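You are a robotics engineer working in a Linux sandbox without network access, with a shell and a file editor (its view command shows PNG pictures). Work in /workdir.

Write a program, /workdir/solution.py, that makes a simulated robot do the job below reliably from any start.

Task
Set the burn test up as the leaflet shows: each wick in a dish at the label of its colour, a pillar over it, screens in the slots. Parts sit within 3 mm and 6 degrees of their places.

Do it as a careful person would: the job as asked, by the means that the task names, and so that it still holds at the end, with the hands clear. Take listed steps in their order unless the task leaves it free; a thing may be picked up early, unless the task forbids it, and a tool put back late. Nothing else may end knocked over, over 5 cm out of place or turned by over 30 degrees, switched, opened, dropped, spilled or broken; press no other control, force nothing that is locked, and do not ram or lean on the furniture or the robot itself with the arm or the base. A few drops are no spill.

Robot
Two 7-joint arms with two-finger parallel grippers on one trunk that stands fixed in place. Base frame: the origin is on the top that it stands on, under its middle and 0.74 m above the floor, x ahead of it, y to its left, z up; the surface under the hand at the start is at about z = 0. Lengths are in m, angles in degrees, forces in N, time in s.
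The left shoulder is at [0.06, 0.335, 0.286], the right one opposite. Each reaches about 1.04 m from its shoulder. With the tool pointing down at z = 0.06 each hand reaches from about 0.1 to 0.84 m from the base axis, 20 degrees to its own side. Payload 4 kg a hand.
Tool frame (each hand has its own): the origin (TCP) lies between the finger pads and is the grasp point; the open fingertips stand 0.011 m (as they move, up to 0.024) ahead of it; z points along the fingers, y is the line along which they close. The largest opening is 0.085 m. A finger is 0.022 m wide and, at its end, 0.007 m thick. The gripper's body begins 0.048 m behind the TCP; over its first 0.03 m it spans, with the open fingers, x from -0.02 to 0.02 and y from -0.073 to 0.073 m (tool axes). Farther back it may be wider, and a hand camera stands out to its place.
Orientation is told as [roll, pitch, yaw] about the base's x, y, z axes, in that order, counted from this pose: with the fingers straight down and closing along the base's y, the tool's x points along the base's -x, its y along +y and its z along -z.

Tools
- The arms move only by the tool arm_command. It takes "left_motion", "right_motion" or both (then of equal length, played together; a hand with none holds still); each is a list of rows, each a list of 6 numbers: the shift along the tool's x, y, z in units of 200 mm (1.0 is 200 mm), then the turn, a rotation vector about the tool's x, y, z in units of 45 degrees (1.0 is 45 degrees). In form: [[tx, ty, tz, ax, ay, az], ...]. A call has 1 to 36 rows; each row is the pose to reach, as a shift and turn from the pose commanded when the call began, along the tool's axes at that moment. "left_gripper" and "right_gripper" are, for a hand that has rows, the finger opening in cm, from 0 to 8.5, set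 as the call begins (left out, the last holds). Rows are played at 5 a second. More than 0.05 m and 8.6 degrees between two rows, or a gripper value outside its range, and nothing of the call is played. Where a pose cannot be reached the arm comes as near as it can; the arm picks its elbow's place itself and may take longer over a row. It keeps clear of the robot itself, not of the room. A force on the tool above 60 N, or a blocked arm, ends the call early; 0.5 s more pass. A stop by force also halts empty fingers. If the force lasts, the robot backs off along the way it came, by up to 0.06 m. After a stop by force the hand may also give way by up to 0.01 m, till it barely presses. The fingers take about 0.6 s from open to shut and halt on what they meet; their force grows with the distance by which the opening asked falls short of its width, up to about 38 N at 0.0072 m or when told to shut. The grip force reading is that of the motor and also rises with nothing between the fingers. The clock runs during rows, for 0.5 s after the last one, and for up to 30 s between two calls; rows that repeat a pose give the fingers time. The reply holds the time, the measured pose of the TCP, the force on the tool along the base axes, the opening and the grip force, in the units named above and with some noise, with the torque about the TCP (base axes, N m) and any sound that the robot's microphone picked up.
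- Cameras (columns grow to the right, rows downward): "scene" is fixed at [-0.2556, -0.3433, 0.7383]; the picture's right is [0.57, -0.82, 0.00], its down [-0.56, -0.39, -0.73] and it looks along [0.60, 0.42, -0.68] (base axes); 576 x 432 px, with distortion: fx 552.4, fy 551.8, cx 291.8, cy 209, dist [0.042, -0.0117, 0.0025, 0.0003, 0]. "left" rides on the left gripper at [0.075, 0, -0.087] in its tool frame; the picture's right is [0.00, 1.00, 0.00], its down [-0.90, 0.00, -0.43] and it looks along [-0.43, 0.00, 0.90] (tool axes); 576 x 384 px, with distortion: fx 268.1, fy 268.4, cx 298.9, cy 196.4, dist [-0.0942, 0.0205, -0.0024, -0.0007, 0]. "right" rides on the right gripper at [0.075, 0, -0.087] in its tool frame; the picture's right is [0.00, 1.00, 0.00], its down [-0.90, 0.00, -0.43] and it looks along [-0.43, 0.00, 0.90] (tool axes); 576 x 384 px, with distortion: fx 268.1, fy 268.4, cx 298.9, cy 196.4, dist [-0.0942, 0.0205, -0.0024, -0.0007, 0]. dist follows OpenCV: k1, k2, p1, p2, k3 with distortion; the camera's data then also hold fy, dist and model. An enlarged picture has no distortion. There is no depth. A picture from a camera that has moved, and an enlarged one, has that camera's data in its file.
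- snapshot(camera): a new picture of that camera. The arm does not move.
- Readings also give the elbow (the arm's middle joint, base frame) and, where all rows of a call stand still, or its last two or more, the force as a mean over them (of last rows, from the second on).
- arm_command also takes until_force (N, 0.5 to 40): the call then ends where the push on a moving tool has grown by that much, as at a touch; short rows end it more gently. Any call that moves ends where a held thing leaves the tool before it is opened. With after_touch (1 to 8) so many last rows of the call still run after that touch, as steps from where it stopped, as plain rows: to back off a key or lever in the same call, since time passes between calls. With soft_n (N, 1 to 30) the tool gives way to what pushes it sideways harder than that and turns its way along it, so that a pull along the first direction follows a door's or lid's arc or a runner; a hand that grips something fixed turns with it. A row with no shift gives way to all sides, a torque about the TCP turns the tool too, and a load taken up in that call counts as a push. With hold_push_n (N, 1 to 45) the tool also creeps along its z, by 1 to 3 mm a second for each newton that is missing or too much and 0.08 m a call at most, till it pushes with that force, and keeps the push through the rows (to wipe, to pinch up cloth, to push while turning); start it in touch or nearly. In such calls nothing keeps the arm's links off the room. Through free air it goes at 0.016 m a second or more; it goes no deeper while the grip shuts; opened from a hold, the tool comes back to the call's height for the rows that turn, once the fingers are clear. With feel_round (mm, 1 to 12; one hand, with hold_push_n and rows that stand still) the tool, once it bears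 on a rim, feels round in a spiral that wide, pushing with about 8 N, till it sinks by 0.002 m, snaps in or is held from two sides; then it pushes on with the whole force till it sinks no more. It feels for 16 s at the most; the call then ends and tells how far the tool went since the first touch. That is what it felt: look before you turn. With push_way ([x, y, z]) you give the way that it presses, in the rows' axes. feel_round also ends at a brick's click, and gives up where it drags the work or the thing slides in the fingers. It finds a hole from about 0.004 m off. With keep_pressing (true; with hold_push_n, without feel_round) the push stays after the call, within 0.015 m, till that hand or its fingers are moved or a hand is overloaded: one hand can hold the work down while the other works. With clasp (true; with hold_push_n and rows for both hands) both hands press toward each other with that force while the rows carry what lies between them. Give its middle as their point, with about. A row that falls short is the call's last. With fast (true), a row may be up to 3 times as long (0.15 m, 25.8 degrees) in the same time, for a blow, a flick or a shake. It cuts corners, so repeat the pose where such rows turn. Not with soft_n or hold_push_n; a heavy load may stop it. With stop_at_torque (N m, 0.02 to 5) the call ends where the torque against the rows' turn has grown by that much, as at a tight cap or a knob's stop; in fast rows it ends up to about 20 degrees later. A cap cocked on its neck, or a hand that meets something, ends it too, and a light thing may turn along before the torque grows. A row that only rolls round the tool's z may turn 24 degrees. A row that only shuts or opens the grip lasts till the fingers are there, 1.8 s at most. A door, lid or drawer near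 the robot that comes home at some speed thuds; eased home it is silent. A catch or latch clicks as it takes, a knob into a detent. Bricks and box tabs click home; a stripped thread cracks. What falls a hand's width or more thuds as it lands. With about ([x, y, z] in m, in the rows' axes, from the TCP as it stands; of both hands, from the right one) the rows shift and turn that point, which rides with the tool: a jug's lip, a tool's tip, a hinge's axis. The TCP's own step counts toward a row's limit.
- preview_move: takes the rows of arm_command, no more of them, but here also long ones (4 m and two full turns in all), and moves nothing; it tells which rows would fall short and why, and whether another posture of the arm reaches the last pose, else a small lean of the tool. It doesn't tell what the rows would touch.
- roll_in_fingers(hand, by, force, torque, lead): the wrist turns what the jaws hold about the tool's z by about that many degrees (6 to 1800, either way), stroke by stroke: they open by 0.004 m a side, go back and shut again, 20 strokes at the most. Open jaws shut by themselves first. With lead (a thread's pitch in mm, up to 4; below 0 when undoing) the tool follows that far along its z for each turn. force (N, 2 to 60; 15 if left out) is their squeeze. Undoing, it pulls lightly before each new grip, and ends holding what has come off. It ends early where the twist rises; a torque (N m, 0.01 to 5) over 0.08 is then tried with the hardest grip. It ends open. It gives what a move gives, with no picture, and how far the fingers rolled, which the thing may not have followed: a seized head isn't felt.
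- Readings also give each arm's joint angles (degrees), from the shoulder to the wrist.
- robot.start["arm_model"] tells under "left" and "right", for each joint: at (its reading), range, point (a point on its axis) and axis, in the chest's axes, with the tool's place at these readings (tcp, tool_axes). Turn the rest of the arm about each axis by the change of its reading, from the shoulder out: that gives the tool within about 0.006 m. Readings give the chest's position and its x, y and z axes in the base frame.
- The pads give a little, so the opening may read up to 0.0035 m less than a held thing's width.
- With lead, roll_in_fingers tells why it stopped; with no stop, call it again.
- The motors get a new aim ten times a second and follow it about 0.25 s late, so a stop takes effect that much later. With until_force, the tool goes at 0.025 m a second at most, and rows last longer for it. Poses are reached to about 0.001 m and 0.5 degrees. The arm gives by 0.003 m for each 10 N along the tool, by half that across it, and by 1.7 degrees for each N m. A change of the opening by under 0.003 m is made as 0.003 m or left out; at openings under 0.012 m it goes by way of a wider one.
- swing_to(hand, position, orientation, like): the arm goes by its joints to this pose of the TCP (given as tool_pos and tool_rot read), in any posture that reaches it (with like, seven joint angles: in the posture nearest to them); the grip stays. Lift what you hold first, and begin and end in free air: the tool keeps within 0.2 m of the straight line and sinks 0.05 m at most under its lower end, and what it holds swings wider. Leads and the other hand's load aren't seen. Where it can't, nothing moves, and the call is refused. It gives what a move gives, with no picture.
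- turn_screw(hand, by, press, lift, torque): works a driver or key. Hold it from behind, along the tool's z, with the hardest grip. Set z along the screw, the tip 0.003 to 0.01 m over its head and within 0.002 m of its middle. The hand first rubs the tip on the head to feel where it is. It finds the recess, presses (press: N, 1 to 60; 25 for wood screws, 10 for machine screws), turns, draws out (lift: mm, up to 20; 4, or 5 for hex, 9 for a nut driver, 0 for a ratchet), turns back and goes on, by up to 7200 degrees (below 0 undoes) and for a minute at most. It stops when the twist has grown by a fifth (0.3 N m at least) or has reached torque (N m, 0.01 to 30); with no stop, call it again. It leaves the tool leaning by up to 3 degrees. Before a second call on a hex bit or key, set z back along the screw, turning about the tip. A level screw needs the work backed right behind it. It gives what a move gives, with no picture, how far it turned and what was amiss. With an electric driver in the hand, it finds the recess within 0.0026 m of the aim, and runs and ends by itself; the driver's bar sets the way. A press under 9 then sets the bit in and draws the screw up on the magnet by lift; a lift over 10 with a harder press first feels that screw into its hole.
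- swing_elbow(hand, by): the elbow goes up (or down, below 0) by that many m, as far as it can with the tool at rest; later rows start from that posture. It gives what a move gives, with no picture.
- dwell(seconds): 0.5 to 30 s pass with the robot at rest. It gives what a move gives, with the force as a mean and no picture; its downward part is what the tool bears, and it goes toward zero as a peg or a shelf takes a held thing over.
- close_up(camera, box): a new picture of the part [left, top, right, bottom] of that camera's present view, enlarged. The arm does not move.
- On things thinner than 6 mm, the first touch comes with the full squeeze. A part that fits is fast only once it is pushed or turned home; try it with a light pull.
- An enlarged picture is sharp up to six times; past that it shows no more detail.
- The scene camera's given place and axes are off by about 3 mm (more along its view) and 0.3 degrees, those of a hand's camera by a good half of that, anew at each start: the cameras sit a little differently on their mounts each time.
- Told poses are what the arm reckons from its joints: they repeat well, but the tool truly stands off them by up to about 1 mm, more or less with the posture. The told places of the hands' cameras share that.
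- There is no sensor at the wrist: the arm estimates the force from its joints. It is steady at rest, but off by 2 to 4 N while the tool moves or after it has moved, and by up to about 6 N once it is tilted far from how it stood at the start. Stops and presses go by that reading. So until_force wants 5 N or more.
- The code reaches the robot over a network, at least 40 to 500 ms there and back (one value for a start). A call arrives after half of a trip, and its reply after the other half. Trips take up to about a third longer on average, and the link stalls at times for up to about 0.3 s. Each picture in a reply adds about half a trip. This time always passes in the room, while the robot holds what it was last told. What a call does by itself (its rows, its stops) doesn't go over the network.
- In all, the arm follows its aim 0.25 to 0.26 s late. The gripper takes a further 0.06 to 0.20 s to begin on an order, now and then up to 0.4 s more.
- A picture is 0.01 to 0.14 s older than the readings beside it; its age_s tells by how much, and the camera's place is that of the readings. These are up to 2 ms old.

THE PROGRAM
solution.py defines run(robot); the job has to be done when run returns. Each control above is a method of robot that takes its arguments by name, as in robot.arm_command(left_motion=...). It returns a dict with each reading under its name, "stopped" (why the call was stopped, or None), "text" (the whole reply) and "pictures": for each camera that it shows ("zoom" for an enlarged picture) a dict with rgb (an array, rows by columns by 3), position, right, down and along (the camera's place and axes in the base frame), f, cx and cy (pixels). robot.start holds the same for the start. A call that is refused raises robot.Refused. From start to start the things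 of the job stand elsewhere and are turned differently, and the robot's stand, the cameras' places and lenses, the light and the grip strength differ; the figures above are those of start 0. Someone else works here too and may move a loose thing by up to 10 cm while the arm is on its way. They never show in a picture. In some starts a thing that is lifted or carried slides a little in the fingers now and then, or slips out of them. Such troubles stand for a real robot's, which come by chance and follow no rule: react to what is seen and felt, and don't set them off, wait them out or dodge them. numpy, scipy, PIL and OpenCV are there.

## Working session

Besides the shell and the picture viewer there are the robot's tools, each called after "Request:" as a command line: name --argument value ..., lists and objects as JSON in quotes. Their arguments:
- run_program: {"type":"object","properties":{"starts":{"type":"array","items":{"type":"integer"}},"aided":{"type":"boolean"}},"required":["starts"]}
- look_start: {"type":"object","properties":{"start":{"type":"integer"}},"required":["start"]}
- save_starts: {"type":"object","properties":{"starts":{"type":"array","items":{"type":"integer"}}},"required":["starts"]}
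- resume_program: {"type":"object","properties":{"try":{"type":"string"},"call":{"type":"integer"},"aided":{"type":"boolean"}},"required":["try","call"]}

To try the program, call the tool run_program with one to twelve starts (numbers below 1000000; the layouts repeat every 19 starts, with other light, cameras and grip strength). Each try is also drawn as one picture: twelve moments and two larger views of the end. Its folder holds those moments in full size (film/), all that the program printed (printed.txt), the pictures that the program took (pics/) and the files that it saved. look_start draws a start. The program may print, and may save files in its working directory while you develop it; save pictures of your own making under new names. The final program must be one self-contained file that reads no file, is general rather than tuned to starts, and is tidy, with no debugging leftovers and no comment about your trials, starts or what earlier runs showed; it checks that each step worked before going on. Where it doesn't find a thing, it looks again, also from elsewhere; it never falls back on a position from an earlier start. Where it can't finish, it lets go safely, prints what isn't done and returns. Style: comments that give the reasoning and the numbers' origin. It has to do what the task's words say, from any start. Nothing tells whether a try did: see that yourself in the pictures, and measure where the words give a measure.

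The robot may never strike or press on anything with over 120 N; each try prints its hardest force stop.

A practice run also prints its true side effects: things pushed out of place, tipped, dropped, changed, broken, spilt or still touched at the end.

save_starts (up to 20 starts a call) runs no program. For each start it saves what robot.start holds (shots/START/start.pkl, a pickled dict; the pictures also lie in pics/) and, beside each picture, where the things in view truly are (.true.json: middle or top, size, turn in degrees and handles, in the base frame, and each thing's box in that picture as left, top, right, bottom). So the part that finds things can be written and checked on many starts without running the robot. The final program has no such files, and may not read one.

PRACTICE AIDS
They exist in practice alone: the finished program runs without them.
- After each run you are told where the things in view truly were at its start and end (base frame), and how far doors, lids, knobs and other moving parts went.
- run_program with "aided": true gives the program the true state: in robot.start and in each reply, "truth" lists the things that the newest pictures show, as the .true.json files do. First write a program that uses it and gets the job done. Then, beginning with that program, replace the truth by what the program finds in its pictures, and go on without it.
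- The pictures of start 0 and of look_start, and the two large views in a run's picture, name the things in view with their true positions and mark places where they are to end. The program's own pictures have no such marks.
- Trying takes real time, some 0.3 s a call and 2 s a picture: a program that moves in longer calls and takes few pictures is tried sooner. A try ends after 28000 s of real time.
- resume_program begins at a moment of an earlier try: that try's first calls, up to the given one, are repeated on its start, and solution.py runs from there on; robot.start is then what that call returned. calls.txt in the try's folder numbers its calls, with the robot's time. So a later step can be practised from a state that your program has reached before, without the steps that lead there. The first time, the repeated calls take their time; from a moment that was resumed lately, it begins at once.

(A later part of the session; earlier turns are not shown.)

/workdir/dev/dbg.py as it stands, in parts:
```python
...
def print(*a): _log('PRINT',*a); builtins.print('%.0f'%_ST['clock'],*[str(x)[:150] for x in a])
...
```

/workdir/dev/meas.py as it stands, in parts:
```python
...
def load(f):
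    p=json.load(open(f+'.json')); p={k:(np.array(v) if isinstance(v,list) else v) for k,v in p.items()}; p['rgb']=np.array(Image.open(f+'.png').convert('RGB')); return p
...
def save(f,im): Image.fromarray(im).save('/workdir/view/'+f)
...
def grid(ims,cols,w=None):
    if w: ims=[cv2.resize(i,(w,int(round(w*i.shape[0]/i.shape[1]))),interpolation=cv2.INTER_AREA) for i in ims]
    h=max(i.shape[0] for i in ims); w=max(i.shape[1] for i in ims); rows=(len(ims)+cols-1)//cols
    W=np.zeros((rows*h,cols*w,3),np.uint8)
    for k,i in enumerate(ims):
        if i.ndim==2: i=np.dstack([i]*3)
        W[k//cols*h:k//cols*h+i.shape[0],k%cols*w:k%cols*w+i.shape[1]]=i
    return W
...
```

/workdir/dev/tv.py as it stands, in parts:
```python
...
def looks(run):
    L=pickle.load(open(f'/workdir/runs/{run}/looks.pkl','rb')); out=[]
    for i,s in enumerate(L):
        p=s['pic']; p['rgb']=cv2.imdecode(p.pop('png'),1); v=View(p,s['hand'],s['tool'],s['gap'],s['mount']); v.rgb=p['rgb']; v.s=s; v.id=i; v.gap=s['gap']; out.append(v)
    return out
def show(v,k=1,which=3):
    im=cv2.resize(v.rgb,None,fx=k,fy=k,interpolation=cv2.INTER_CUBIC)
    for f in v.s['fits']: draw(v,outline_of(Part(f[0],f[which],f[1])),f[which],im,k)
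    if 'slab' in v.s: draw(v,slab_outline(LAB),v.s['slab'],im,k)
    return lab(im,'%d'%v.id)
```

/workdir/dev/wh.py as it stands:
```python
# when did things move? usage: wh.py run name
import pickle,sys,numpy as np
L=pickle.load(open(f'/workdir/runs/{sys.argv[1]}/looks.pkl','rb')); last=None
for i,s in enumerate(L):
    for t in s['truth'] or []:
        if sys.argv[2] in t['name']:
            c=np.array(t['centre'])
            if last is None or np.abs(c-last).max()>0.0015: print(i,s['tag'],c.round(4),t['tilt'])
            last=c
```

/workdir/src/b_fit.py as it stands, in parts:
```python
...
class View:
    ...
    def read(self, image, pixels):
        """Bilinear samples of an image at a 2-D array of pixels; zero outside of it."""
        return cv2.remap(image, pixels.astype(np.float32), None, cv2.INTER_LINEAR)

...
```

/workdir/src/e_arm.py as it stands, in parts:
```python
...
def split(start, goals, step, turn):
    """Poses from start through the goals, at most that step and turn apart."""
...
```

```bash
cd /workdir; awk '$1>=480 && $1<=546' runs/015_start19/log.txt | cut -c1-170; python3 dev/wh.py 015_start19 'red test wick'
```

```text
 480.9    mv#248 l [302.9 466.3  71.7] e [-0.4 -0.2 -0.6] 0.1deg F [ 0.4  1.1 -0.7] gap 85.1 q [-64  54 -20 100  -9  73 135] 
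 480.9   fit v67 pillar 0.88 moved [ 0.4 -2.4  0. ] 0.4deg err [-0.3 -0.5 -0.9] tilt 89.5/91
 482.3    mv#250 l [303.7 464.1  71.9] e [-0.3  0.3 -0.6] 0.2deg F [ 1.1  1.7 -0.7] gap 52.4 q [-64  54 -20 100  -9  73 135] 
 484.9    mv#251 l [295.  425.4  40.7] e [-0.5 -0.5 -0.4] 0.3deg F [ 0.   2.7 -0.7] gap 52.4 q [-63  57 -20 107  -9  63 135] 
 486.7    mv#252 l [295.7 426.   40.9] e [ 0.2  0.1 -0.2] 0.2deg F [-0.6  2.2 -0.5] gap 38.0 q [-62  56 -20 107 -10  64 136] 
 495.3    mv#254 l [236.5 155.7 148.4] e [-0.5 -0.4 -0.1] 0.4deg F [ 1.6  0.8 -0.8] gap 37.6 q [ 40  36  -8 104   4  80  -4] 
 495.3   fit v68 pillar 0.87 moved [-0.3  0.1 -0.1] 0.9deg err [-0.2 -0.5  0.4] tilt 0.6/1
 495.3   slab v68 0.88 n164 [-0.1 -0.2 -0.1] 0.04deg
 496.2    mv#256 l [236.7 156.7 135.3] e [ 0.4  0.4 -0. ] 0.2deg F [ 1.3 -0.5 -1.1] gap 37.6 q [ 40  37  -8 106   5  77  -4] 
 496.2   fit v69 pillar 0.89 moved [ 0.  -0.1  0. ] 0.2deg err [-0.2  0.3  0.6] tilt 0.1/1
 496.2   slab v69 0.86 n169 [-0.2  0.2  0.1] 0.02deg
 497.1    mv#258 l [236.7 156.6 135.6] e [0.6 0.  0.1] 0.2deg F [ 1.3 -0.5 -1.3] gap 37.6 q [ 40  37  -8 106   5  77  -4] 
 505.1    mv#259 l [235.9 156.9  66.3] e [-0.2  0.3  3. ] 0.2deg F [0.3 0.9 0.3] gap 37.6 q [ 41  45  -8 107   6  67  -4] TOUCH
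 505.1   lower -> 0.9
 506.7    mv#260 l [236.3 156.5  66.4] e [ 0.4 -0.4  0.1] 0.0deg F [1.  1.8 0.7] gap 52.4 q [ 41  45  -8 107   6  67  -4] 
 508.1    mv#261 l [257.4 133.  105.2] e [ 0.4 -0.5  0.1] 0.0deg F [1.5 1.6 0.2] gap 52.4 q [ 41  43  -8 100   5  76  -4] 
 509.8    mv#262 l [257.2 133.  105.1] e [ 0.2 -0.5 -0. ] 0.0deg F [1.6 1.5 0.1] gap 85.1 q [ 41  43  -8 100   5  76  -4] 
 509.8   slab v70 0.78 n147 [-0.1  0.1  0.1] 0.01deg
 509.8   fit v70 pillar 0.72 moved [-0.7  0.1 -0.1] 0.7deg err [-0.4 -0.  -0.1] tilt 0.7/0
 509.8 PLAN pillar left lean 0 tilt 0 cost 0.1 [ 167.1 -122.6   26. ] -> [427.1 156.5  48. ] 
 511.2    mv#264 l [257.3 133.  160.7] e [ 0.3 -0.5  0.7] 0.4deg F [1.2 0.6 0. ] gap 85.1 q [40 37 -9 98  4 84 -3] 
 513.5    swing#265 l [ 167.1 -122.6  160. ] dq 1
 514.5    mv#266 l [ 167.1 -122.4   98.3] e [ 0.   0.2 -0.4] 0.1deg F [0.8 0.5 0.9] gap 85.1 q [ 76  35  -1 100   1  45  -3] 
 514.5   fit v71 pillar 0.92 moved [ 0.   0.2 -0.3] 0.2deg err [ 0.1 -0.4 -0.3] tilt 0.2/0
 516.0    mv#268 l [ 167.3 -122.1   98.4] e [ 0.2  0.6 -0. ] 0.2deg F [0.7 0.1 0.6] gap 52.4 q [ 76  35  -1 100   1  45  -3] 
 518.5    mv#269 l [ 167.1 -122.2   47.9] e [-0.   0.3 -0.5] 0.2deg F [ 0.5 -0.7 -0.2] gap 52.4 q [ 76  40  -1 102   1  38  -3] 
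 520.3    mv#270 l [ 167.2 -122.2   48.2] e [ 0.1  0.3 -0.2] 0.2deg F [ 0.4 -0.4  0.1] gap 38.0 q [ 76  40  -1 102   1  38  -3] 
 527.1    mv#271 l [427.9 156.8 153.5] e [ 0.8  0.3 -0.2] 0.4deg F [ 0.3  0.4 -1.1] gap 38.0 q [ 37  24  16 108  -8  49   1] 
 527.1   fit v72 pillar 0.90 moved [-1.1  0.6 -0.4] 0.1deg err [-0.3 -0.6 -0.3] tilt 0.3/0
 527.1   slab v72 0.88 n137 [-0.   0.2  0. ] 0.01deg
 528.0    mv#273 l [427.6 156.7 140. ] e [-0.3  0.5 -0.6] 0.1deg F [-0.3 -0.2 -0.1] gap 38.0 q [ 36  25  15 109  -9  46   2] 
 528.0   fit v73 pillar 0.89 moved [-0.  0.  0.] 0.0deg err [-0.3 -0.2 -0.5] tilt 0.2/0
 528.0   slab v73 0.86 n136 [ 0.3  0.1 -0.1] 0.03deg
 529.0    mv#275 l [428.  156.3 140.4] e [-0.3  0.2 -0. ] 0.2deg F [-0.2  0.  -0.6] gap 38.0 q [ 36  25  15 109  -9  46   2] 
 530.7    mv#276 l [428.9 156.1 135.5] e [ 0.6  0.  67. ] 0.2deg F [-0.4  0.  -0.3] gap 38.0 q [ 36  26  15 110  -9  46   2] TOUCH
 530.7   lower -> 65.1
 531.5    mv#277 l [428.5 156.4 145.5] e [-0.4  0.3  0.1] 0.1deg F [-0.2  0.4 -0.9] gap 38.0 q [ 36  25  15 109  -9  47   2] 
 531.5   fit v74 pillar 0.89 moved [-0.3  0.1 -0.1] 3.3deg err [-0.6 -0.2 -0.4] tilt 3.0/3
 531.5   slab v74 0.85 n134 [ 0.3  0.1 -0. ] 0.02deg
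 532.4    mv#279 l [427.5 155.8 140.4] e [ 0.3 -0.1 -0.2] 0.4deg F [-1.1 -0.7 -0.1] gap 38.0 q [ 36  23  15 112  -9  42   2] 
 532.4   fit v75 pillar 0.93 moved [ 0.  -0.   0.1] 0.1deg err [-0.1 -0.2 -1.1] tilt 0.3/0
 532.4   slab v75 0.87 n128 [ 0.1  0.2 -0.1] 0.01deg
 533.3    mv#281 l [426.1 155.8 140.5] e [-0.8 -0.2  0. ] 0.4deg F [-0.2 -0.5  0.1] gap 38.0 q [ 36  23  15 112  -9  42   2] 
 535.2    mv#282 l [426.9 155.7 134.8] e [ 0.  -0.3 66.4] 0.5deg F [ 0.1 -0.3 -0.9] gap 37.6 q [ 36  24  15 113 -10  41   2] TOUCH
 535.2   lower -> 64.3
 536.0    mv#283 l [426.5 155.7 145.9] e [-0.4  0.   0.4] 0.1deg F [-0.1  0.1 -1.1] gap 37.6 q [ 36  23  15 112  -9  43   2] 
 536.0   fit v76 pillar 0.91 moved [-0.4  0.2  0.1] 5.0deg err [-0.1  0.  -0.8] tilt 5.2/5
 536.0   slab v76 0.84 n134 [ 0.2  0.3 -0.1] 0.03deg
 537.0    mv#285 l [425.7 158.1 141.4] e [-0.2  0.4  1. ] 0.5deg F [ 0.   0.2 -1.8] gap 37.6 q [ 38  20  15 118  -8  34   1] 
 537.0   fit v77 pillar 0.93 moved [ 0.1 -0.   0.3] 0.1deg err [-0.6 -0.5 -0.9] tilt 0.5/1
 537.0   slab v77 0.87 n121 [ 0.1  0.2 -0.1] 0.06deg
 538.0    mv#287 l [425.6 157.9 139.6] e [-0.1  0.3 -0.4] 0.4deg F [-0.8  0.7 -1.1] gap 37.6 q [ 38  21  15 118  -8  33   1] 
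 539.7    mv#288 l [425.6 157.8 134.7] e [-0.1  0.2 66.2] 0.4deg F [-0.2  0.6 -1.1] gap 37.6 q [ 37  21  15 118  -8  32   1] TOUCH
 539.7   lower -> 64.7
 540.5    mv#289 l [425.6 158.1 145.9] e [0.  0.3 0.9] 0.0deg F [-0.7 -0.4 -1.3] gap 37.6 q [ 38  20  15 118  -8  34   0] 
 540.5   fit v78 pillar 0.93 moved [-0.3  0.1  0.2] 4.3deg err [-0.1 -0.1 -0.4] tilt 4.1/4
 540.5   slab v78 0.86 n122 [ 0.1  0.2 -0. ] 0.03deg
 541.5    mv#291 l [423.4 157.9 140.3] e [-0.8  0.3  0.5] 0.3deg F [-0.3  0.1 -1.5] gap 37.6 q [ 38  18  15 123  -8  26   1] 
 541.5   fit v79 pillar 0.92 moved [-0. -0.  0.] 0.1deg err [ 0.3 -1.  -0.4] tilt 0.3/0
 541.5   slab v79 0.84 n94 [0.1 0.1 0.1] 0.01deg
 542.4    mv#293 l [423.9 157.4 140.1] e [-0.3 -0.1  0.3] 0.2deg F [ 0.  -0.9 -0.7] gap 37.6 q [ 38  18  15 123  -8  26   1] 
 544.1    mv#294 l [424.3 157.9 135. ] e [ 0.1  0.4 67.5] 0.2deg F [-1.  -0.3  0.1] gap 37.6 q [ 37  19  14 123  -9  25   1] TOUCH
 544.1   lower -> 65.2
 544.9    mv#295 l [423.6 157.7 144.3] e [-0.7 -0.2 -0.5] 0.1deg F [-1.7 -0.4 -1.9] gap 37.6 q [ 38  18  15 122  -8  27   0] 
 544.9   fit v80 pillar 0.93 moved [-0.  0.  0.] 0.2deg err [-0.1 -0.2 -0.6] tilt 0.0/0
 544.9   slab v80 0.86 n98 [0.2 0.1 0. ] 0.02deg
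 545.8    mv#297 l [423.8 156.2 139.4] e [-0.1 -0.2 -0.3] 0.1deg F [-1.1  0.3 -2.3] gap 37.6 q [ 38  19  15 123  -8  26   0] 
 545.8   fit v81 pillar 0.90 moved [ 0.  -0.   0.1] 0.0deg err [-0.2 -0.6 -0.3] tilt 0.1/0
 545.8   slab v81 0.84 n91 [0.2 0.3 0. ] 0.01deg
0 sweep [0.258 0.494 0.034] 0
58 red wick [0.427 0.156 0.094] 1
59 red wick [0.428 0.156 0.074] 1
60 red wick [0.425 0.158 0.054] 9
100 red wick [0.427 0.157 0.081] 1
101 red wick [0.427 0.156 0.074] 1
102 red wick [0.427 0.157 0.053] 0
```

```bash
cd /workdir; python3 dev/wh.py 015_start28 'green test wick'; awk '$1>=978 && $1<=1036' runs/015_start28/log.txt | cut -c1-170
```

```text
0 sweep [0.41  0.463 0.043] 0
35 green wick [0.246 0.179 0.094] 1
36 green wick [0.245 0.179 0.075] 1
37 green wick [0.246 0.179 0.053] 0
139 screen [0.255 0.184 0.048] 59
 978.6    mv#498 r [195.  194.8 144. ] e [-0.4 -0.   0.1] 0.3deg F [-0.2  2.1  0.1] gap 85.1 q [77 49  0 62  3 82 13] 
 978.6   slab v137 0.72 n298 [-0.1 -0.5 -0. ] 0.03deg
 978.6   fit v137 screen 0.65 moved [ 2.2 -0.  -0.6] 4.1deg err [-1.  -1.1 -0.2] tilt 4.1/4 yaw -88.7/-89.0
 978.6 PLAN screen right lean 10 tilt 4 cost 1.5 [198.  181.9  55.8] -> [195.6 181.9  56.5] 
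 980.2    mv#500 r [194.9 194.7 160.3] e [-0.5 -0.1  0.3] 0.3deg F [ 2.   3.  -1.2] gap 85.1 q [77 48  0 61  3 84 13] 
 981.4    swing#501 r [204.2 191.4 160. ] dq 2
 982.5    mv#502 r [204.8 191.6 149. ] e [0.6 0.2 0.9] 0.1deg F [-0.2  1.5 -0.6] gap 85.1 q [73 46 -2 67  0 77 17] 
 982.5   fit v138 screen 0.70 moved [ 0.4 -2.9 -2.5] 2.7deg err [-0.6 -4.1 -2.6] tilt 4.1/4 yaw -88.1/-89.0
 984.5    mv#504 r [203.5 192.4 145.5] e [-0.4 -0.3  0.4] 0.2deg F [ 0.   2.2 -0.5] gap 17.6 q [74 48 -2 63  1 80 17] 
 987.4    mv#505 r [200.6 182.4  96.2] e [-0.5 -0.1 -0. ] 0.1deg F [-1.5  5.5  0.9] gap 17.6 q [73 50 -2 70  2 72 17] 
 989.4    mv#506 r [201.  182.7  96.7] e [-0.1  0.2  0.5] 0.4deg F [-0.7  5.6  1.6] gap 3.2 q [74 50 -2 70  2 72 16] 
 991.0    mv#507 r [195.8 184.4 136. ] e [0.3 0.3 0.4] 0.1deg F [ 0.4  2.9 -1.8] gap 2.9 q [76 46 -1 70  4 74 13] 
 991.0   fit v139 screen 0.83 moved [-0.3  1.7  1.2] 2.6deg err [ 0.5 -1.4 -1.5] tilt 2.5/1 yaw -88.6/-89.0
 991.0   slab v139 0.71 n257 [-0.1  0.  -0.1] 0.04deg
 992.8    mv#509 r [194.8 199.6 124.3] e [-0.3 -0.6  0.3] 0.0deg F [ 0.2  1.6 -1.1] gap 2.9 q [79 61  1 44  5 98 12] 
 992.8   fit v140 screen 0.81 moved [-0.   0.1  0.1] 0.1deg err [ 0.2 -2.1 -0.6] tilt 11.8/13 yaw -88.6/-89.0
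 992.8   slab v140 0.70 n268 [-0.2 -0.6  0.1] 0.05deg
 994.3    mv#511 r [195.2 200.1 124.2] e [0.2 0.5 0.1] 0.3deg F [ 0.2  1.8 -0.8] gap 2.9 q [79 61  1 44  5 98 12] 
 996.8    mv#512 r [195.5 200.  113.5] e [0.5 0.4 0.5] 0.3deg F [-0.5  2.5 -0.9] gap 2.9 q [79 62  1 45  5 97 12] 
 996.8   lower -> -1.6
1001.2    mv#513 r [195.2 185.  105.4] e [-0.2  0.8  0.2] 0.2deg F [-0.3  3.9 -0.7] gap 2.9 q [77 50  1 69  3 74 13] 
1003.4    mv#514 r [195.8 184.4  98. ] e [0.4 0.2 2. ] 0.1deg F [-0.1  2.4  5.6] gap 2.9 q [77 50  1 69  3 73 13] 
1003.4   lower -> -0.2
1005.7    mv#515 r [195.7 184.4  97.9] e [0.3 0.2 1.9] 0.1deg F [-0.4  3.4  1.2] gap 17.9 q [77 50  1 69  3 73 13] 
1007.4    mv#516 r [195.  196.  145.3] e [-0.   0.9  0.5] 0.1deg F [1.1 1.9 0.1] gap 17.9 q [77 49  0 63  3 80 13] 
1009.7    mv#517 r [194.9 195.8 144.9] e [-0.1  0.7  0.1] 0.2deg F [ 0.9  2.1 -0.1] gap 84.8 q [77 49  0 63  3 80 13] 
1009.7   slab v141 0.73 n300 [-0.   0.1 -0.1] 0.03deg
1009.7   fit v141 screen 0.55 moved [-1.3 -0.1 -0.7] 1.5deg err [-0.4  0.4 -1.3] tilt 1.5/2 yaw -88.6/-89.0
1009.7 CHECK
1011.2    mv#519 r [194.6 195.2 160. ] e [-0.4  0.1  0. ] 0.2deg F [ 1.1  2.7 -0.6] gap 84.8 q [77 48  0 62  3 82 13] 
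1015.4    swing#520 r [ 360. -300.  360.] dq 5
1024.0    swing#521 l [245.5 186.9 200. ] dq 3
1029.6    swing#523 l [245.5 186.9 200. ] dq 2
1035.1    swing#525 l [245.5 186.9 200. ] dq 2
1035.1   slab v142 0.68 n925 [0.1 0.  0.1] 0.02deg
1035.1   fit v142 pillar 0.66 moved [-0.6  0.4 -0.7] 0.9deg err [-0.9 -0.8 -0.6] tilt 0.9/0
1035.1   fit v142 screen 0.56 moved [-0.5 -0.  -1.8] 0.5deg err [-0.8 -1.  -2.1] tilt 0.5/0 yaw -88.7/-89.0
1035.1   fit v142 screen 0.65 moved [-1.5 -0.4 -1.1] 2.2deg err [-0.8 -0.5 -1.5] tilt 2.2/2 yaw -88.7/-89.0
1035.1   fit v142 pillar 0.78 moved [-0.2 -0.7 -1.2] 0.6deg err [-0.5 -0.6 -1.1] tilt 0.6/0
1035.1   fit v142 pillar 0.21 moved [0.4 0.8 2. ] 6.9deg err [-7.9 -4.2  2.1] tilt 6.9/59
1035.1 PRINT A pillar is no longer at its place.
1035.1 PRINT Trouble: a pillar is not in sight
```

```bash
cd /workdir; cat > /tmp/a.py <<'E'
exec(open('/workdir/dev/tv.py').read())
V=looks('015_start28'); W=looks('015_start19')
ims=[show(V[i]) for i in (138,139,140,141)]+[show(W[i]) for i in (73,74)]
ims=[cv2.resize(i,(540,360)) for i in ims]
save('a.png',grid(ims,3))
for i in (136,137,138,139): print(i,[(t['name'],t['centre'],t['tilt']) for t in V[i].s['truth'] if 'pillar' in t['name'] or 'screen' in t['name']])
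for i in (60,61,72,73): print(i,[(t['name'],t['centre'],t['tilt']) for t in W[i].s['truth'] if 'red test' in t['name']])
E
python3 /tmp/a.py; grep -n "red wick" runs/015_start19/log.txt | cut -c1-150
```

```text
136 [('test pillar', [0.346, 0.181, 0.048], 0), ('test pillar', [0.146, 0.178, 0.048], 0), ('test pillar', [0.245, 0.18, 0.048], 0), ('draught screen', [0.296, 0.185, 0.057], 0), ('draught screen', [0.195, 0.191, 0.085], 14), ('screen board', [0.326, -0.131, 0.014], 0)]
137 [('test pillar', [0.346, 0.181, 0.048], 0), ('test pillar', [0.146, 0.178, 0.048], 0), ('test pillar', [0.245, 0.18, 0.048], 0), ('draught screen', [0.296, 0.185, 0.057], 0), ('draught screen', [0.199, 0.183, 0.056], 4), ('screen board', [0.326, -0.131, 0.014], 0)]
138 [('test pillar', [0.346, 0.181, 0.048], 0), ('test pillar', [0.146, 0.178, 0.048], 0), ('test pillar', [0.245, 0.18, 0.048], 0), ('draught screen', [0.296, 0.185, 0.057], 0), ('draught screen', [0.199, 0.183, 0.056], 4), ('screen board', [0.326, -0.131, 0.014], 0)]
139 [('test pillar', [0.346, 0.181, 0.048], 0), ('test pillar', [0.146, 0.178, 0.048], 0), ('test pillar', [0.254, 0.184, 0.048], 59), ('draught screen', [0.296, 0.185, 0.057], 0), ('draught screen', [0.195, 0.185, 0.096], 1), ('screen board', [0.326, -0.131, 0.014], 0)]
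60 [('red test wick', [0.425, 0.158, 0.054], 9)]
61 [('red test wick', [0.425, 0.158, 0.054], 9)]
72 [('red test wick', [0.425, 0.158, 0.054], 9)]
73 [('red test wick', [0.425, 0.158, 0.054], 9)]
13:  99.5 SURVEY [('dish', [458.0, 315.0, 19.0], 0), ('dish', [358.0, 323.0, 19.0], 0), ('dish', [231.0, 321.0, 18.0], 21), ('red wick', [259.0, 494.0
140: 335.5 SURVEY [('red wick', [258.0, 494.0, 34.0], 0), ('green wick', [283.0, 426.0, 43.0], 0), ('blue wick', [227.0, 167.0, 53.0], 0), ('pillar', 
163: 357.4 PLAN red wick left lean 10 tilt 0 cost 0.5 [258.5 494.2  34. ] -> [427.1 156.5  53. ] 
168: 365.9   fit v57 red wick 0.94 moved [-0.4 -0.6 -0.3] 0.6deg err [ 0.1 -0.5 -0.3] tilt 0.6/0
173: 377.5   fit v58 red wick 0.87 moved [-0.8  0.   0.2] 0.2deg err [ 0.5 -0.4 -0.5] tilt 0.2/1
176: 378.5   fit v59 red wick 0.87 moved [-0.2  0.1 -0.2] 0.3deg err [ 0.1 -0.6 -0.8] tilt 0.4/1
185: 388.5   fit v60 red wick 0.76 moved [0.2 0.2 0.1] 2.0deg err [ 2.4 -1.1 -1.1] tilt 2.0/9
329: 638.6   fit v96 red wick 0.78 moved [-2.   1.2  0.5] 9.0deg err [ 0.2 -0.3 -0.7] tilt 9.0/9
330: 638.6 SURVEY [('red wick', [425.0, 158.0, 54.0], 9), ('pillar', [166.0, -123.0, 26.0], 0), ('pillar', [318.0, -146.0, 35.0], 0), ('screen', [384.
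331: 638.6 PLAN red wick left lean 0 tilt 9 cost 0.4 [425.2 157.7  53.6] -> [427.1 156.5  53. ] 
334: 659.9   fit v99 red wick 0.90 moved [ 0.  -0.1 -0.3] 0.7deg err [ 0.3 -0.4 -0.7] tilt 8.2/9
339: 667.3   fit v100 red wick 0.87 moved [-1.3  0.3  0.4] 0.2deg err [-0.1  0.  -1. ] tilt 0.3/1
342: 668.2   fit v101 red wick 0.80 moved [-0.  -0.   0.1] 0.1deg err [ 0.2 -0.3 -0.8] tilt 0.3/1
351: 678.1   fit v102 red wick 0.93 moved [-0.2 -0.4 -0.8] 1.2deg err [-0.2 -0.7 -0.9] tilt 1.2/0
```

View /workdir/view/a.png

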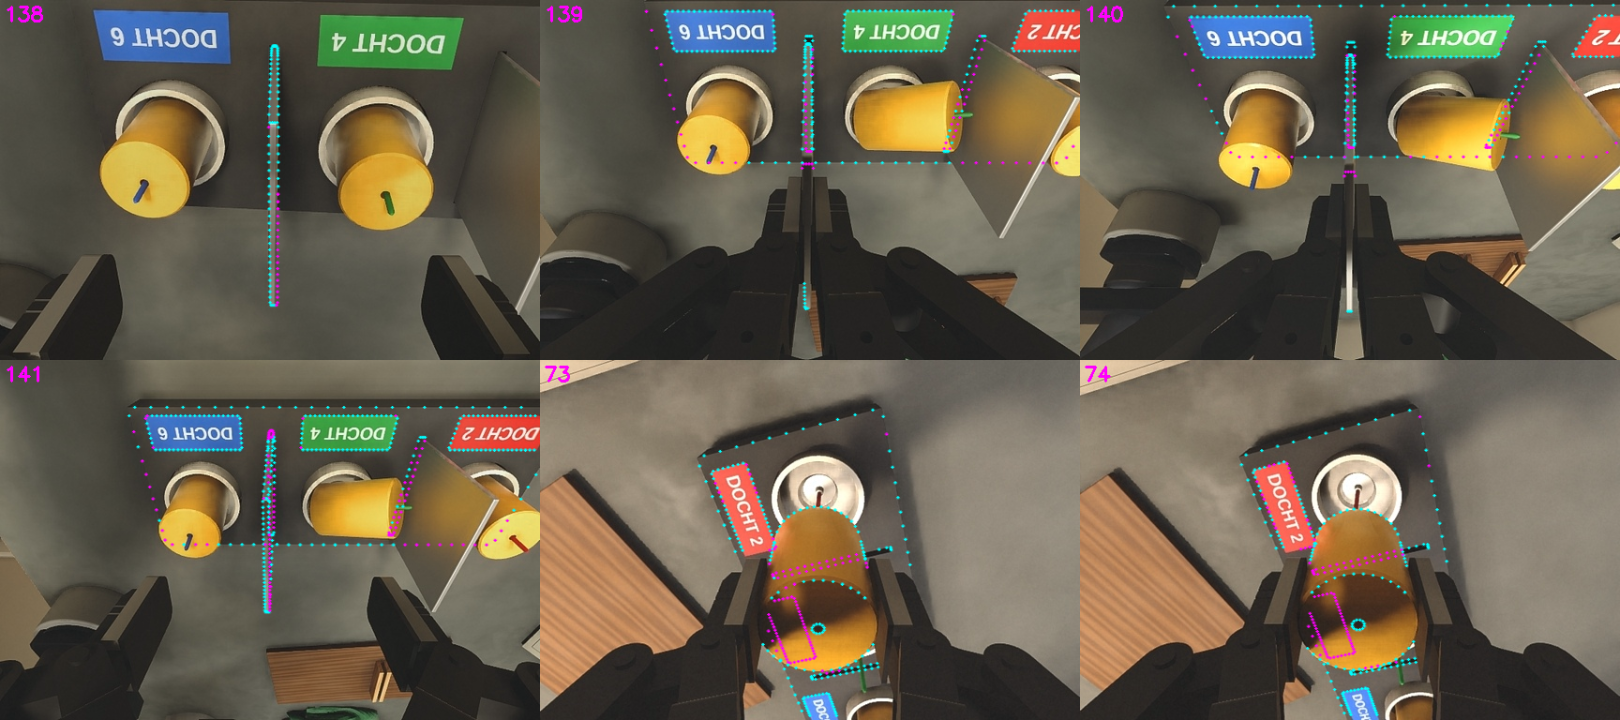

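```bash
cd /workdir; ls runs/015_start28 runs/015_start28/film; cat runs/015_start28/printed.txt; sed -n 500,510p runs/015_start28/calls.txt | cut -c1-400
```

```text
runs/015_start28:
calls.txt
film
film.png
log.txt
looks.pkl
pics
printed.txt
solution.py
state1.pkl
state2.pkl
state3.pkl
state4.pkl

runs/015_start28/film:
00_0s.png
01_46s.png
02_78s.png
03_148s.png
04_187s.png
05_269s.png
06_342s.png
07_487s.png
08_618s.png
09_864s.png
10_1010s.png
11_1126s.png
436 Trouble: the right arm was stopped: stopped in row 5 (right hand): the held thing left the tool; the commanded pose is now the measured one
525 Trouble: the right arm was stopped: stopped in row 5 (right hand): the held thing left the tool; the commanded pose is now the measured one
747 Trouble: the screen does not go in
1035 A pillar is no longer at its place.
1035 Trouble: a pillar is not in sight
1097 A green wick is no longer at its place.
1122 Trouble: the pillar is not where it was
1126 Not done: green wick, pillar
500 980.2 s arm_command
501 981.4 s swing_to
502 982.5 s arm_command
503 982.8 s close_up
504 984.5 s arm_command
505 987.4 s arm_command
506 989.4 s arm_command
507 991.0 s arm_command
508 991.2 s close_up
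509 992.8 s arm_command
510 993.1 s close_up
```

```bash
cd /workdir; cat > /tmp/a.py <<'E'
import pickle,glob,numpy as np
# things that moved between two looks although they were not being handled
for run in sorted(glob.glob('/workdir/runs/01[45]_*')):
    L=pickle.load(open(run+'/looks.pkl','rb')); last={}
    for i,s in enumerate(L):
        T=s['truth'] or []
        names={}
        for t in T: names.setdefault(t['name'],[]).append(t)
        for n,ts in names.items():
            if n in last and len(last[n][1])==len(ts):
                for a,b in zip(last[n][1],ts):
                    d=np.linalg.norm(np.array(a['centre'])-b['centre'])
                    key=s['tag'].split()[-1] if s['tag'] else ''
                    if d>0.004 and (key not in n or key==''): print(run[-11:],last[n][0],i,'tag',L[last[n][0]]['tag'],'/',s['tag'],n,a['centre'],a['tilt'],'->',b['centre'],b['tilt'])
            last[n]=(i,ts)
E
python3 /tmp/a.py | head -60
```

```text
/014_start0 53 54 tag pillar / pillar blue test wick [0.228, 0.167, 0.053] 0 -> [0.217, 0.18, 0.054] 28
/014_start0 55 56 tag pillar / pillar blue test wick [0.217, 0.18, 0.054] 28 -> [0.203, 0.193, 0.041] 67
/014_start0 65 66 tag pillar / sweep test pillar [0.227, 0.167, 0.118] 0 -> [0.319, -0.145, 0.035] 0
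/014_start5 50 51 tag pillar / pillar blue test wick [0.212, 0.147, 0.053] 0 -> [0.199, 0.158, 0.054] 28
/014_start5 52 53 tag pillar / pillar blue test wick [0.199, 0.158, 0.054] 28 -> [0.182, 0.168, 0.041] 67
/014_start5 62 63 tag pillar / sweep test pillar [0.21, 0.148, 0.118] 0 -> [0.273, -0.23, 0.035] 0
015_start19 83 84 tag pillar / sweep test pillar [0.428, 0.158, 0.118] 0 -> [0.167, -0.122, 0.026] 0
015_start20 31 32 tag blue wick / sweep blue test wick [0.508, 0.455, 0.005] 97 -> [0.508, 0.435, 0.006] 97
015_start21 26 27 tag dish / sweep drip dish [0.254, 0.324, 0.019] 0 -> [0.258, 0.323, 0.019] 0
015_start21 70 71 tag blue wick / sweep blue test wick [0.457, 0.384, 0.043] 0 -> [0.423, 0.135, 0.034] 0
015_start22 70 71 tag blue wick / sweep blue test wick [0.515, 0.409, 0.005] 97 -> [0.523, 0.382, 0.005] 97
015_start23 30 31 tag blue wick / sweep blue test wick [0.364, 0.542, 0.005] 97 -> [0.352, 0.543, 0.005] 97
015_start23 46 47 tag blue wick / sweep blue test wick [0.352, 0.543, 0.005] 97 -> [0.299, 0.398, 0.043] 0
015_start24 26 27 tag dish / sweep drip dish [0.224, 0.339, 0.019] 0 -> [0.225, 0.28, 0.016] 14
015_start28 70 71 tag screen / sweep draught screen [0.428, -0.118, 0.057] 0 -> [0.43, -0.131, 0.057] 1
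015_start28 102 103 tag screen / sweep draught screen [0.294, 0.188, 0.08] 12 -> [0.359, -0.127, 0.056] 4
015_start28 138 139 tag screen / screen test pillar [0.245, 0.18, 0.048] 0 -> [0.254, 0.184, 0.048] 59
015_start28 138 139 tag screen / screen green test wick [0.246, 0.18, 0.053] 0 -> [0.255, 0.184, 0.048] 59
015_start29 22 23 tag dish / sweep drip dish [0.266, 0.418, 0.019] 0 -> [0.273, 0.339, 0.016] 15
015_start29 38 39 tag dish / sweep drip dish [0.254, 0.315, 0.012] 2 -> [0.215, 0.274, 0.01] 0
015_start29 62 63 tag blue wick / sweep blue test wick [0.36, 0.55, 0.005] 97 -> [0.354, 0.463, 0.014] 97
```

```bash
cd /workdir; cat > solution.py <<'E'
import numpy as np
def tr(tag,r):
    print(tag,r.get('clock'),[(t['name'],t['centre'],t['tilt']) for t in r.get('truth',[]) if 'pillar' in t['name'] or 'draught' in t['name'] or 'green test' in t['name']])
def run(robot):
    tr('start',robot.snapshot(camera='scene')); robot.snapshot(camera='right')
    robot.close_up(camera='scene',box=[150,100,400,290])
    r=robot.arm_command(right_motion=[[0]*6]*4,right_gripper=0); tr('grip',robot.snapshot(camera='scene'))
    for i in range(4):
        r=robot.arm_command(right_motion=[[0,0,-0.05,0,0,0]]); tr('lift%d'%i,robot.snapshot(camera='scene'))
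E
```

```text
(no output)
```

Request:
resume_program --try "015_start28" --call 505 --aided true

```text
start 28: the program ran to its end; ended at 998 s after 13 calls; force stops 0; side effects: bt screen1 is still touched; picture: runs/016_start28/film.png
truly, at the start (base frame, m): burn test slab middle [0.246, 0.188, 0.012], turned -179.0 degrees; drip dish middle [0.255, 0.357, 0.019], turned -69.0 degrees; red test wick middle [0.269, 0.487, 0.043], turned -31.0 degrees; test pillar middle [0.218, -0.118, 0.035], turned -119.0 degrees; drip dish middle [0.383, 0.346, 0.019], turned -79.0 degrees; green test wick middle [0.41, 0.463, 0.043], turned 105.0 degrees; test pillar middle [0.247, -0.186, 0.035], turned -83.0 degrees; drip dish middle [0.479, 0.377, 0.019], turned 36.0 degrees; blue test wick middle [0.445, 0.483, 0.043], turned 82.0 degrees; test pillar middle [0.299, -0.134, 0.035], turned -83.0 degrees; draught screen middle [0.364, -0.126, 0.057], turned -83.0 degrees; draught screen middle [0.428, -0.117, 0.057], turned -83.0 degrees; burn test leaflet middle [0.63, 0.16, 0.133], turned -90.0 degrees; green t-shirt middle [0.344, -0.343, 0.036], its own corners (two of the hem, then the upper outer ends) [[0.264, -0.34, 0.003], [0.34, -0.321, 0.002], [0.362, -0.443, 0.001], [0.285, -0.272, 0.003]], the middle of its top edge [0.438, -0.396, 0.002], 18% lying open; screen board middle [0.331, -0.13, 0.014], turned -83.0 degrees; dish board middle [0.369, 0.424, 0.005], turned -91.0 degrees
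truly, at the end (base frame, m): burn test slab middle [0.246, 0.188, 0.012], turned -179.0 degrees; drip dish middle [0.146, 0.177, 0.025], turned -23.0 degrees; red test wick middle [0.346, 0.181, 0.053], turned -95.0 degrees; test pillar middle [0.346, 0.181, 0.048], turned -73.0 degrees; drip dish middle [0.246, 0.18, 0.025], turned -57.0 degrees; green test wick middle [0.312, 0.325, 0.018], turned -108.0 degrees; test pillar middle [0.146, 0.178, 0.048], turned -36.0 degrees; drip dish middle [0.346, 0.181, 0.025], turned -7.0 degrees; blue test wick middle [0.146, 0.177, 0.053], turned 8.0 degrees; test pillar middle [0.323, 0.322, 0.019], turned -105.0 degrees; draught screen middle [0.297, 0.185, 0.057], turned -89.0 degrees; draught screen middle [0.201, 0.19, 0.095], turned -88.0 degrees; dish board middle [0.369, 0.424, 0.005], turned -91.0 degrees; screen board middle [0.326, -0.131, 0.014], turned -82.0 degrees; yellow tea towel middle [0.332, 0.693, 0.021], its own corners [[0.427, 0.774, 0.001], [0.379, 0.686, 0.001], [0.383, 0.602, 0.001], [0.159, 0.749, 0.001]], 24% lying open; burn test leaflet middle [0.63, 0.16, 0.133], turned -90.0 degrees
start None [('green test wick', [0.246, 0.18, 0.053], 0), ('test pillar', [0.146, 0.178, 0.048], 0), ('test pillar', [0.245, 0.18, 0.048], 0), ('draught screen', [0.296, 0.185, 0.057], 0), ('draught screen', [0.199, 0.183, 0.056], 4)]
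grip None [('test pillar', [0.346, 0.181, 0.048], 0), ('green test wick', [0.313, 0.326, 0.018], 88), ('test pillar', [0.146, 0.178, 0.048], 0), ('test pillar', [0.323, 0.323, 0.019], 90), ('draught screen', [0.297, 0.185, 0.057], 2), ('draught screen', [0.198, 0.183, 0.057], 3)]
lift0 None [('test pillar', [0.346, 0.181, 0.048], 0), ('green test wick', [0.312, 0.325, 0.018], 88), ('test pillar', [0.146, 0.178, 0.048], 0), ('test pillar', [0.323, 0.322, 0.019], 90), ('draught screen', [0.297, 0.185, 0.057], 2), ('draught screen', [0.199, 0.183, 0.066], 4)]
lift1 None [('test pillar', [0.346, 0.181, 0.048], 0), ('green test wick', [0.312, 0.325, 0.018], 88), ('test pillar', [0.146, 0.178, 0.048], 0), ('test pillar', [0.323, 0.322, 0.019], 90), ('draught screen', [0.297, 0.185, 0.057], 2), ('draught screen', [0.199, 0.186, 0.076], 4)]
lift2 None [('test pillar', [0.346, 0.181, 0.048], 0), ('green test wick', [0.312, 0.325, 0.018], 88), ('test pillar', [0.146, 0.178, 0.048], 0), ('test pillar', [0.323, 0.322, 0.019], 90), ('draught screen', [0.297, 0.185, 0.057], 2), ('draught screen', [0.199, 0.188, 0.085], 4)]
lift3 None [('test pillar', [0.346, 0.181, 0.048], 0), ('green test wick', [0.312, 0.325, 0.018], 88), ('test pillar', [0.146, 0.178, 0.048], 0), ('test pillar', [0.323, 0.322, 0.019], 90), ('draught screen', [0.297, 0.185, 0.057], 2), ('draught screen', [0.201, 0.19, 0.095], 4)]
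```

```bash
cd /workdir; ls runs/016_start28/pics; cat runs/016_start28/calls.txt | tail -15; cat > /tmp/a.py <<'E'
exec(open('/workdir/dev/tv.py').read())
fs=sorted(glob.glob('/workdir/runs/016_start28/pics/*.png'))[-8:][:4]
print(fs)
save('a.png',grid([cv2.resize(cv2.imread(f)[...,::-1],(720,520)) for f in fs],2))
E
python3 /tmp/a.py
```

```text
555_scene.json
555_scene.png
556_right.json
556_right.png
557_zoom.json
557_zoom.png
559_scene.json
559_scene.png
561_scene.json
561_scene.png
563_scene.json
563_scene.png
565_scene.json
565_scene.png
567_scene.json
567_scene.png
504 984.5 s arm_command
505 987.4 s arm_command
506 987.7 s snapshot
507 988.2 s snapshot
508 988.6 s close_up
509 990.8 s arm_command
510 991.1 s snapshot
511 992.3 s arm_command
512 992.6 s snapshot
513 993.9 s arm_command
514 994.4 s snapshot
515 995.6 s arm_command
516 995.9 s snapshot
517 997.1 s arm_command
518 997.5 s snapshot
['/workdir/runs/016_start28/pics/555_scene.png', '/workdir/runs/016_start28/pics/556_right.png', '/workdir/runs/016_start28/pics/557_zoom.png', '/workdir/runs/016_start28/pics/559_scene.png']
```

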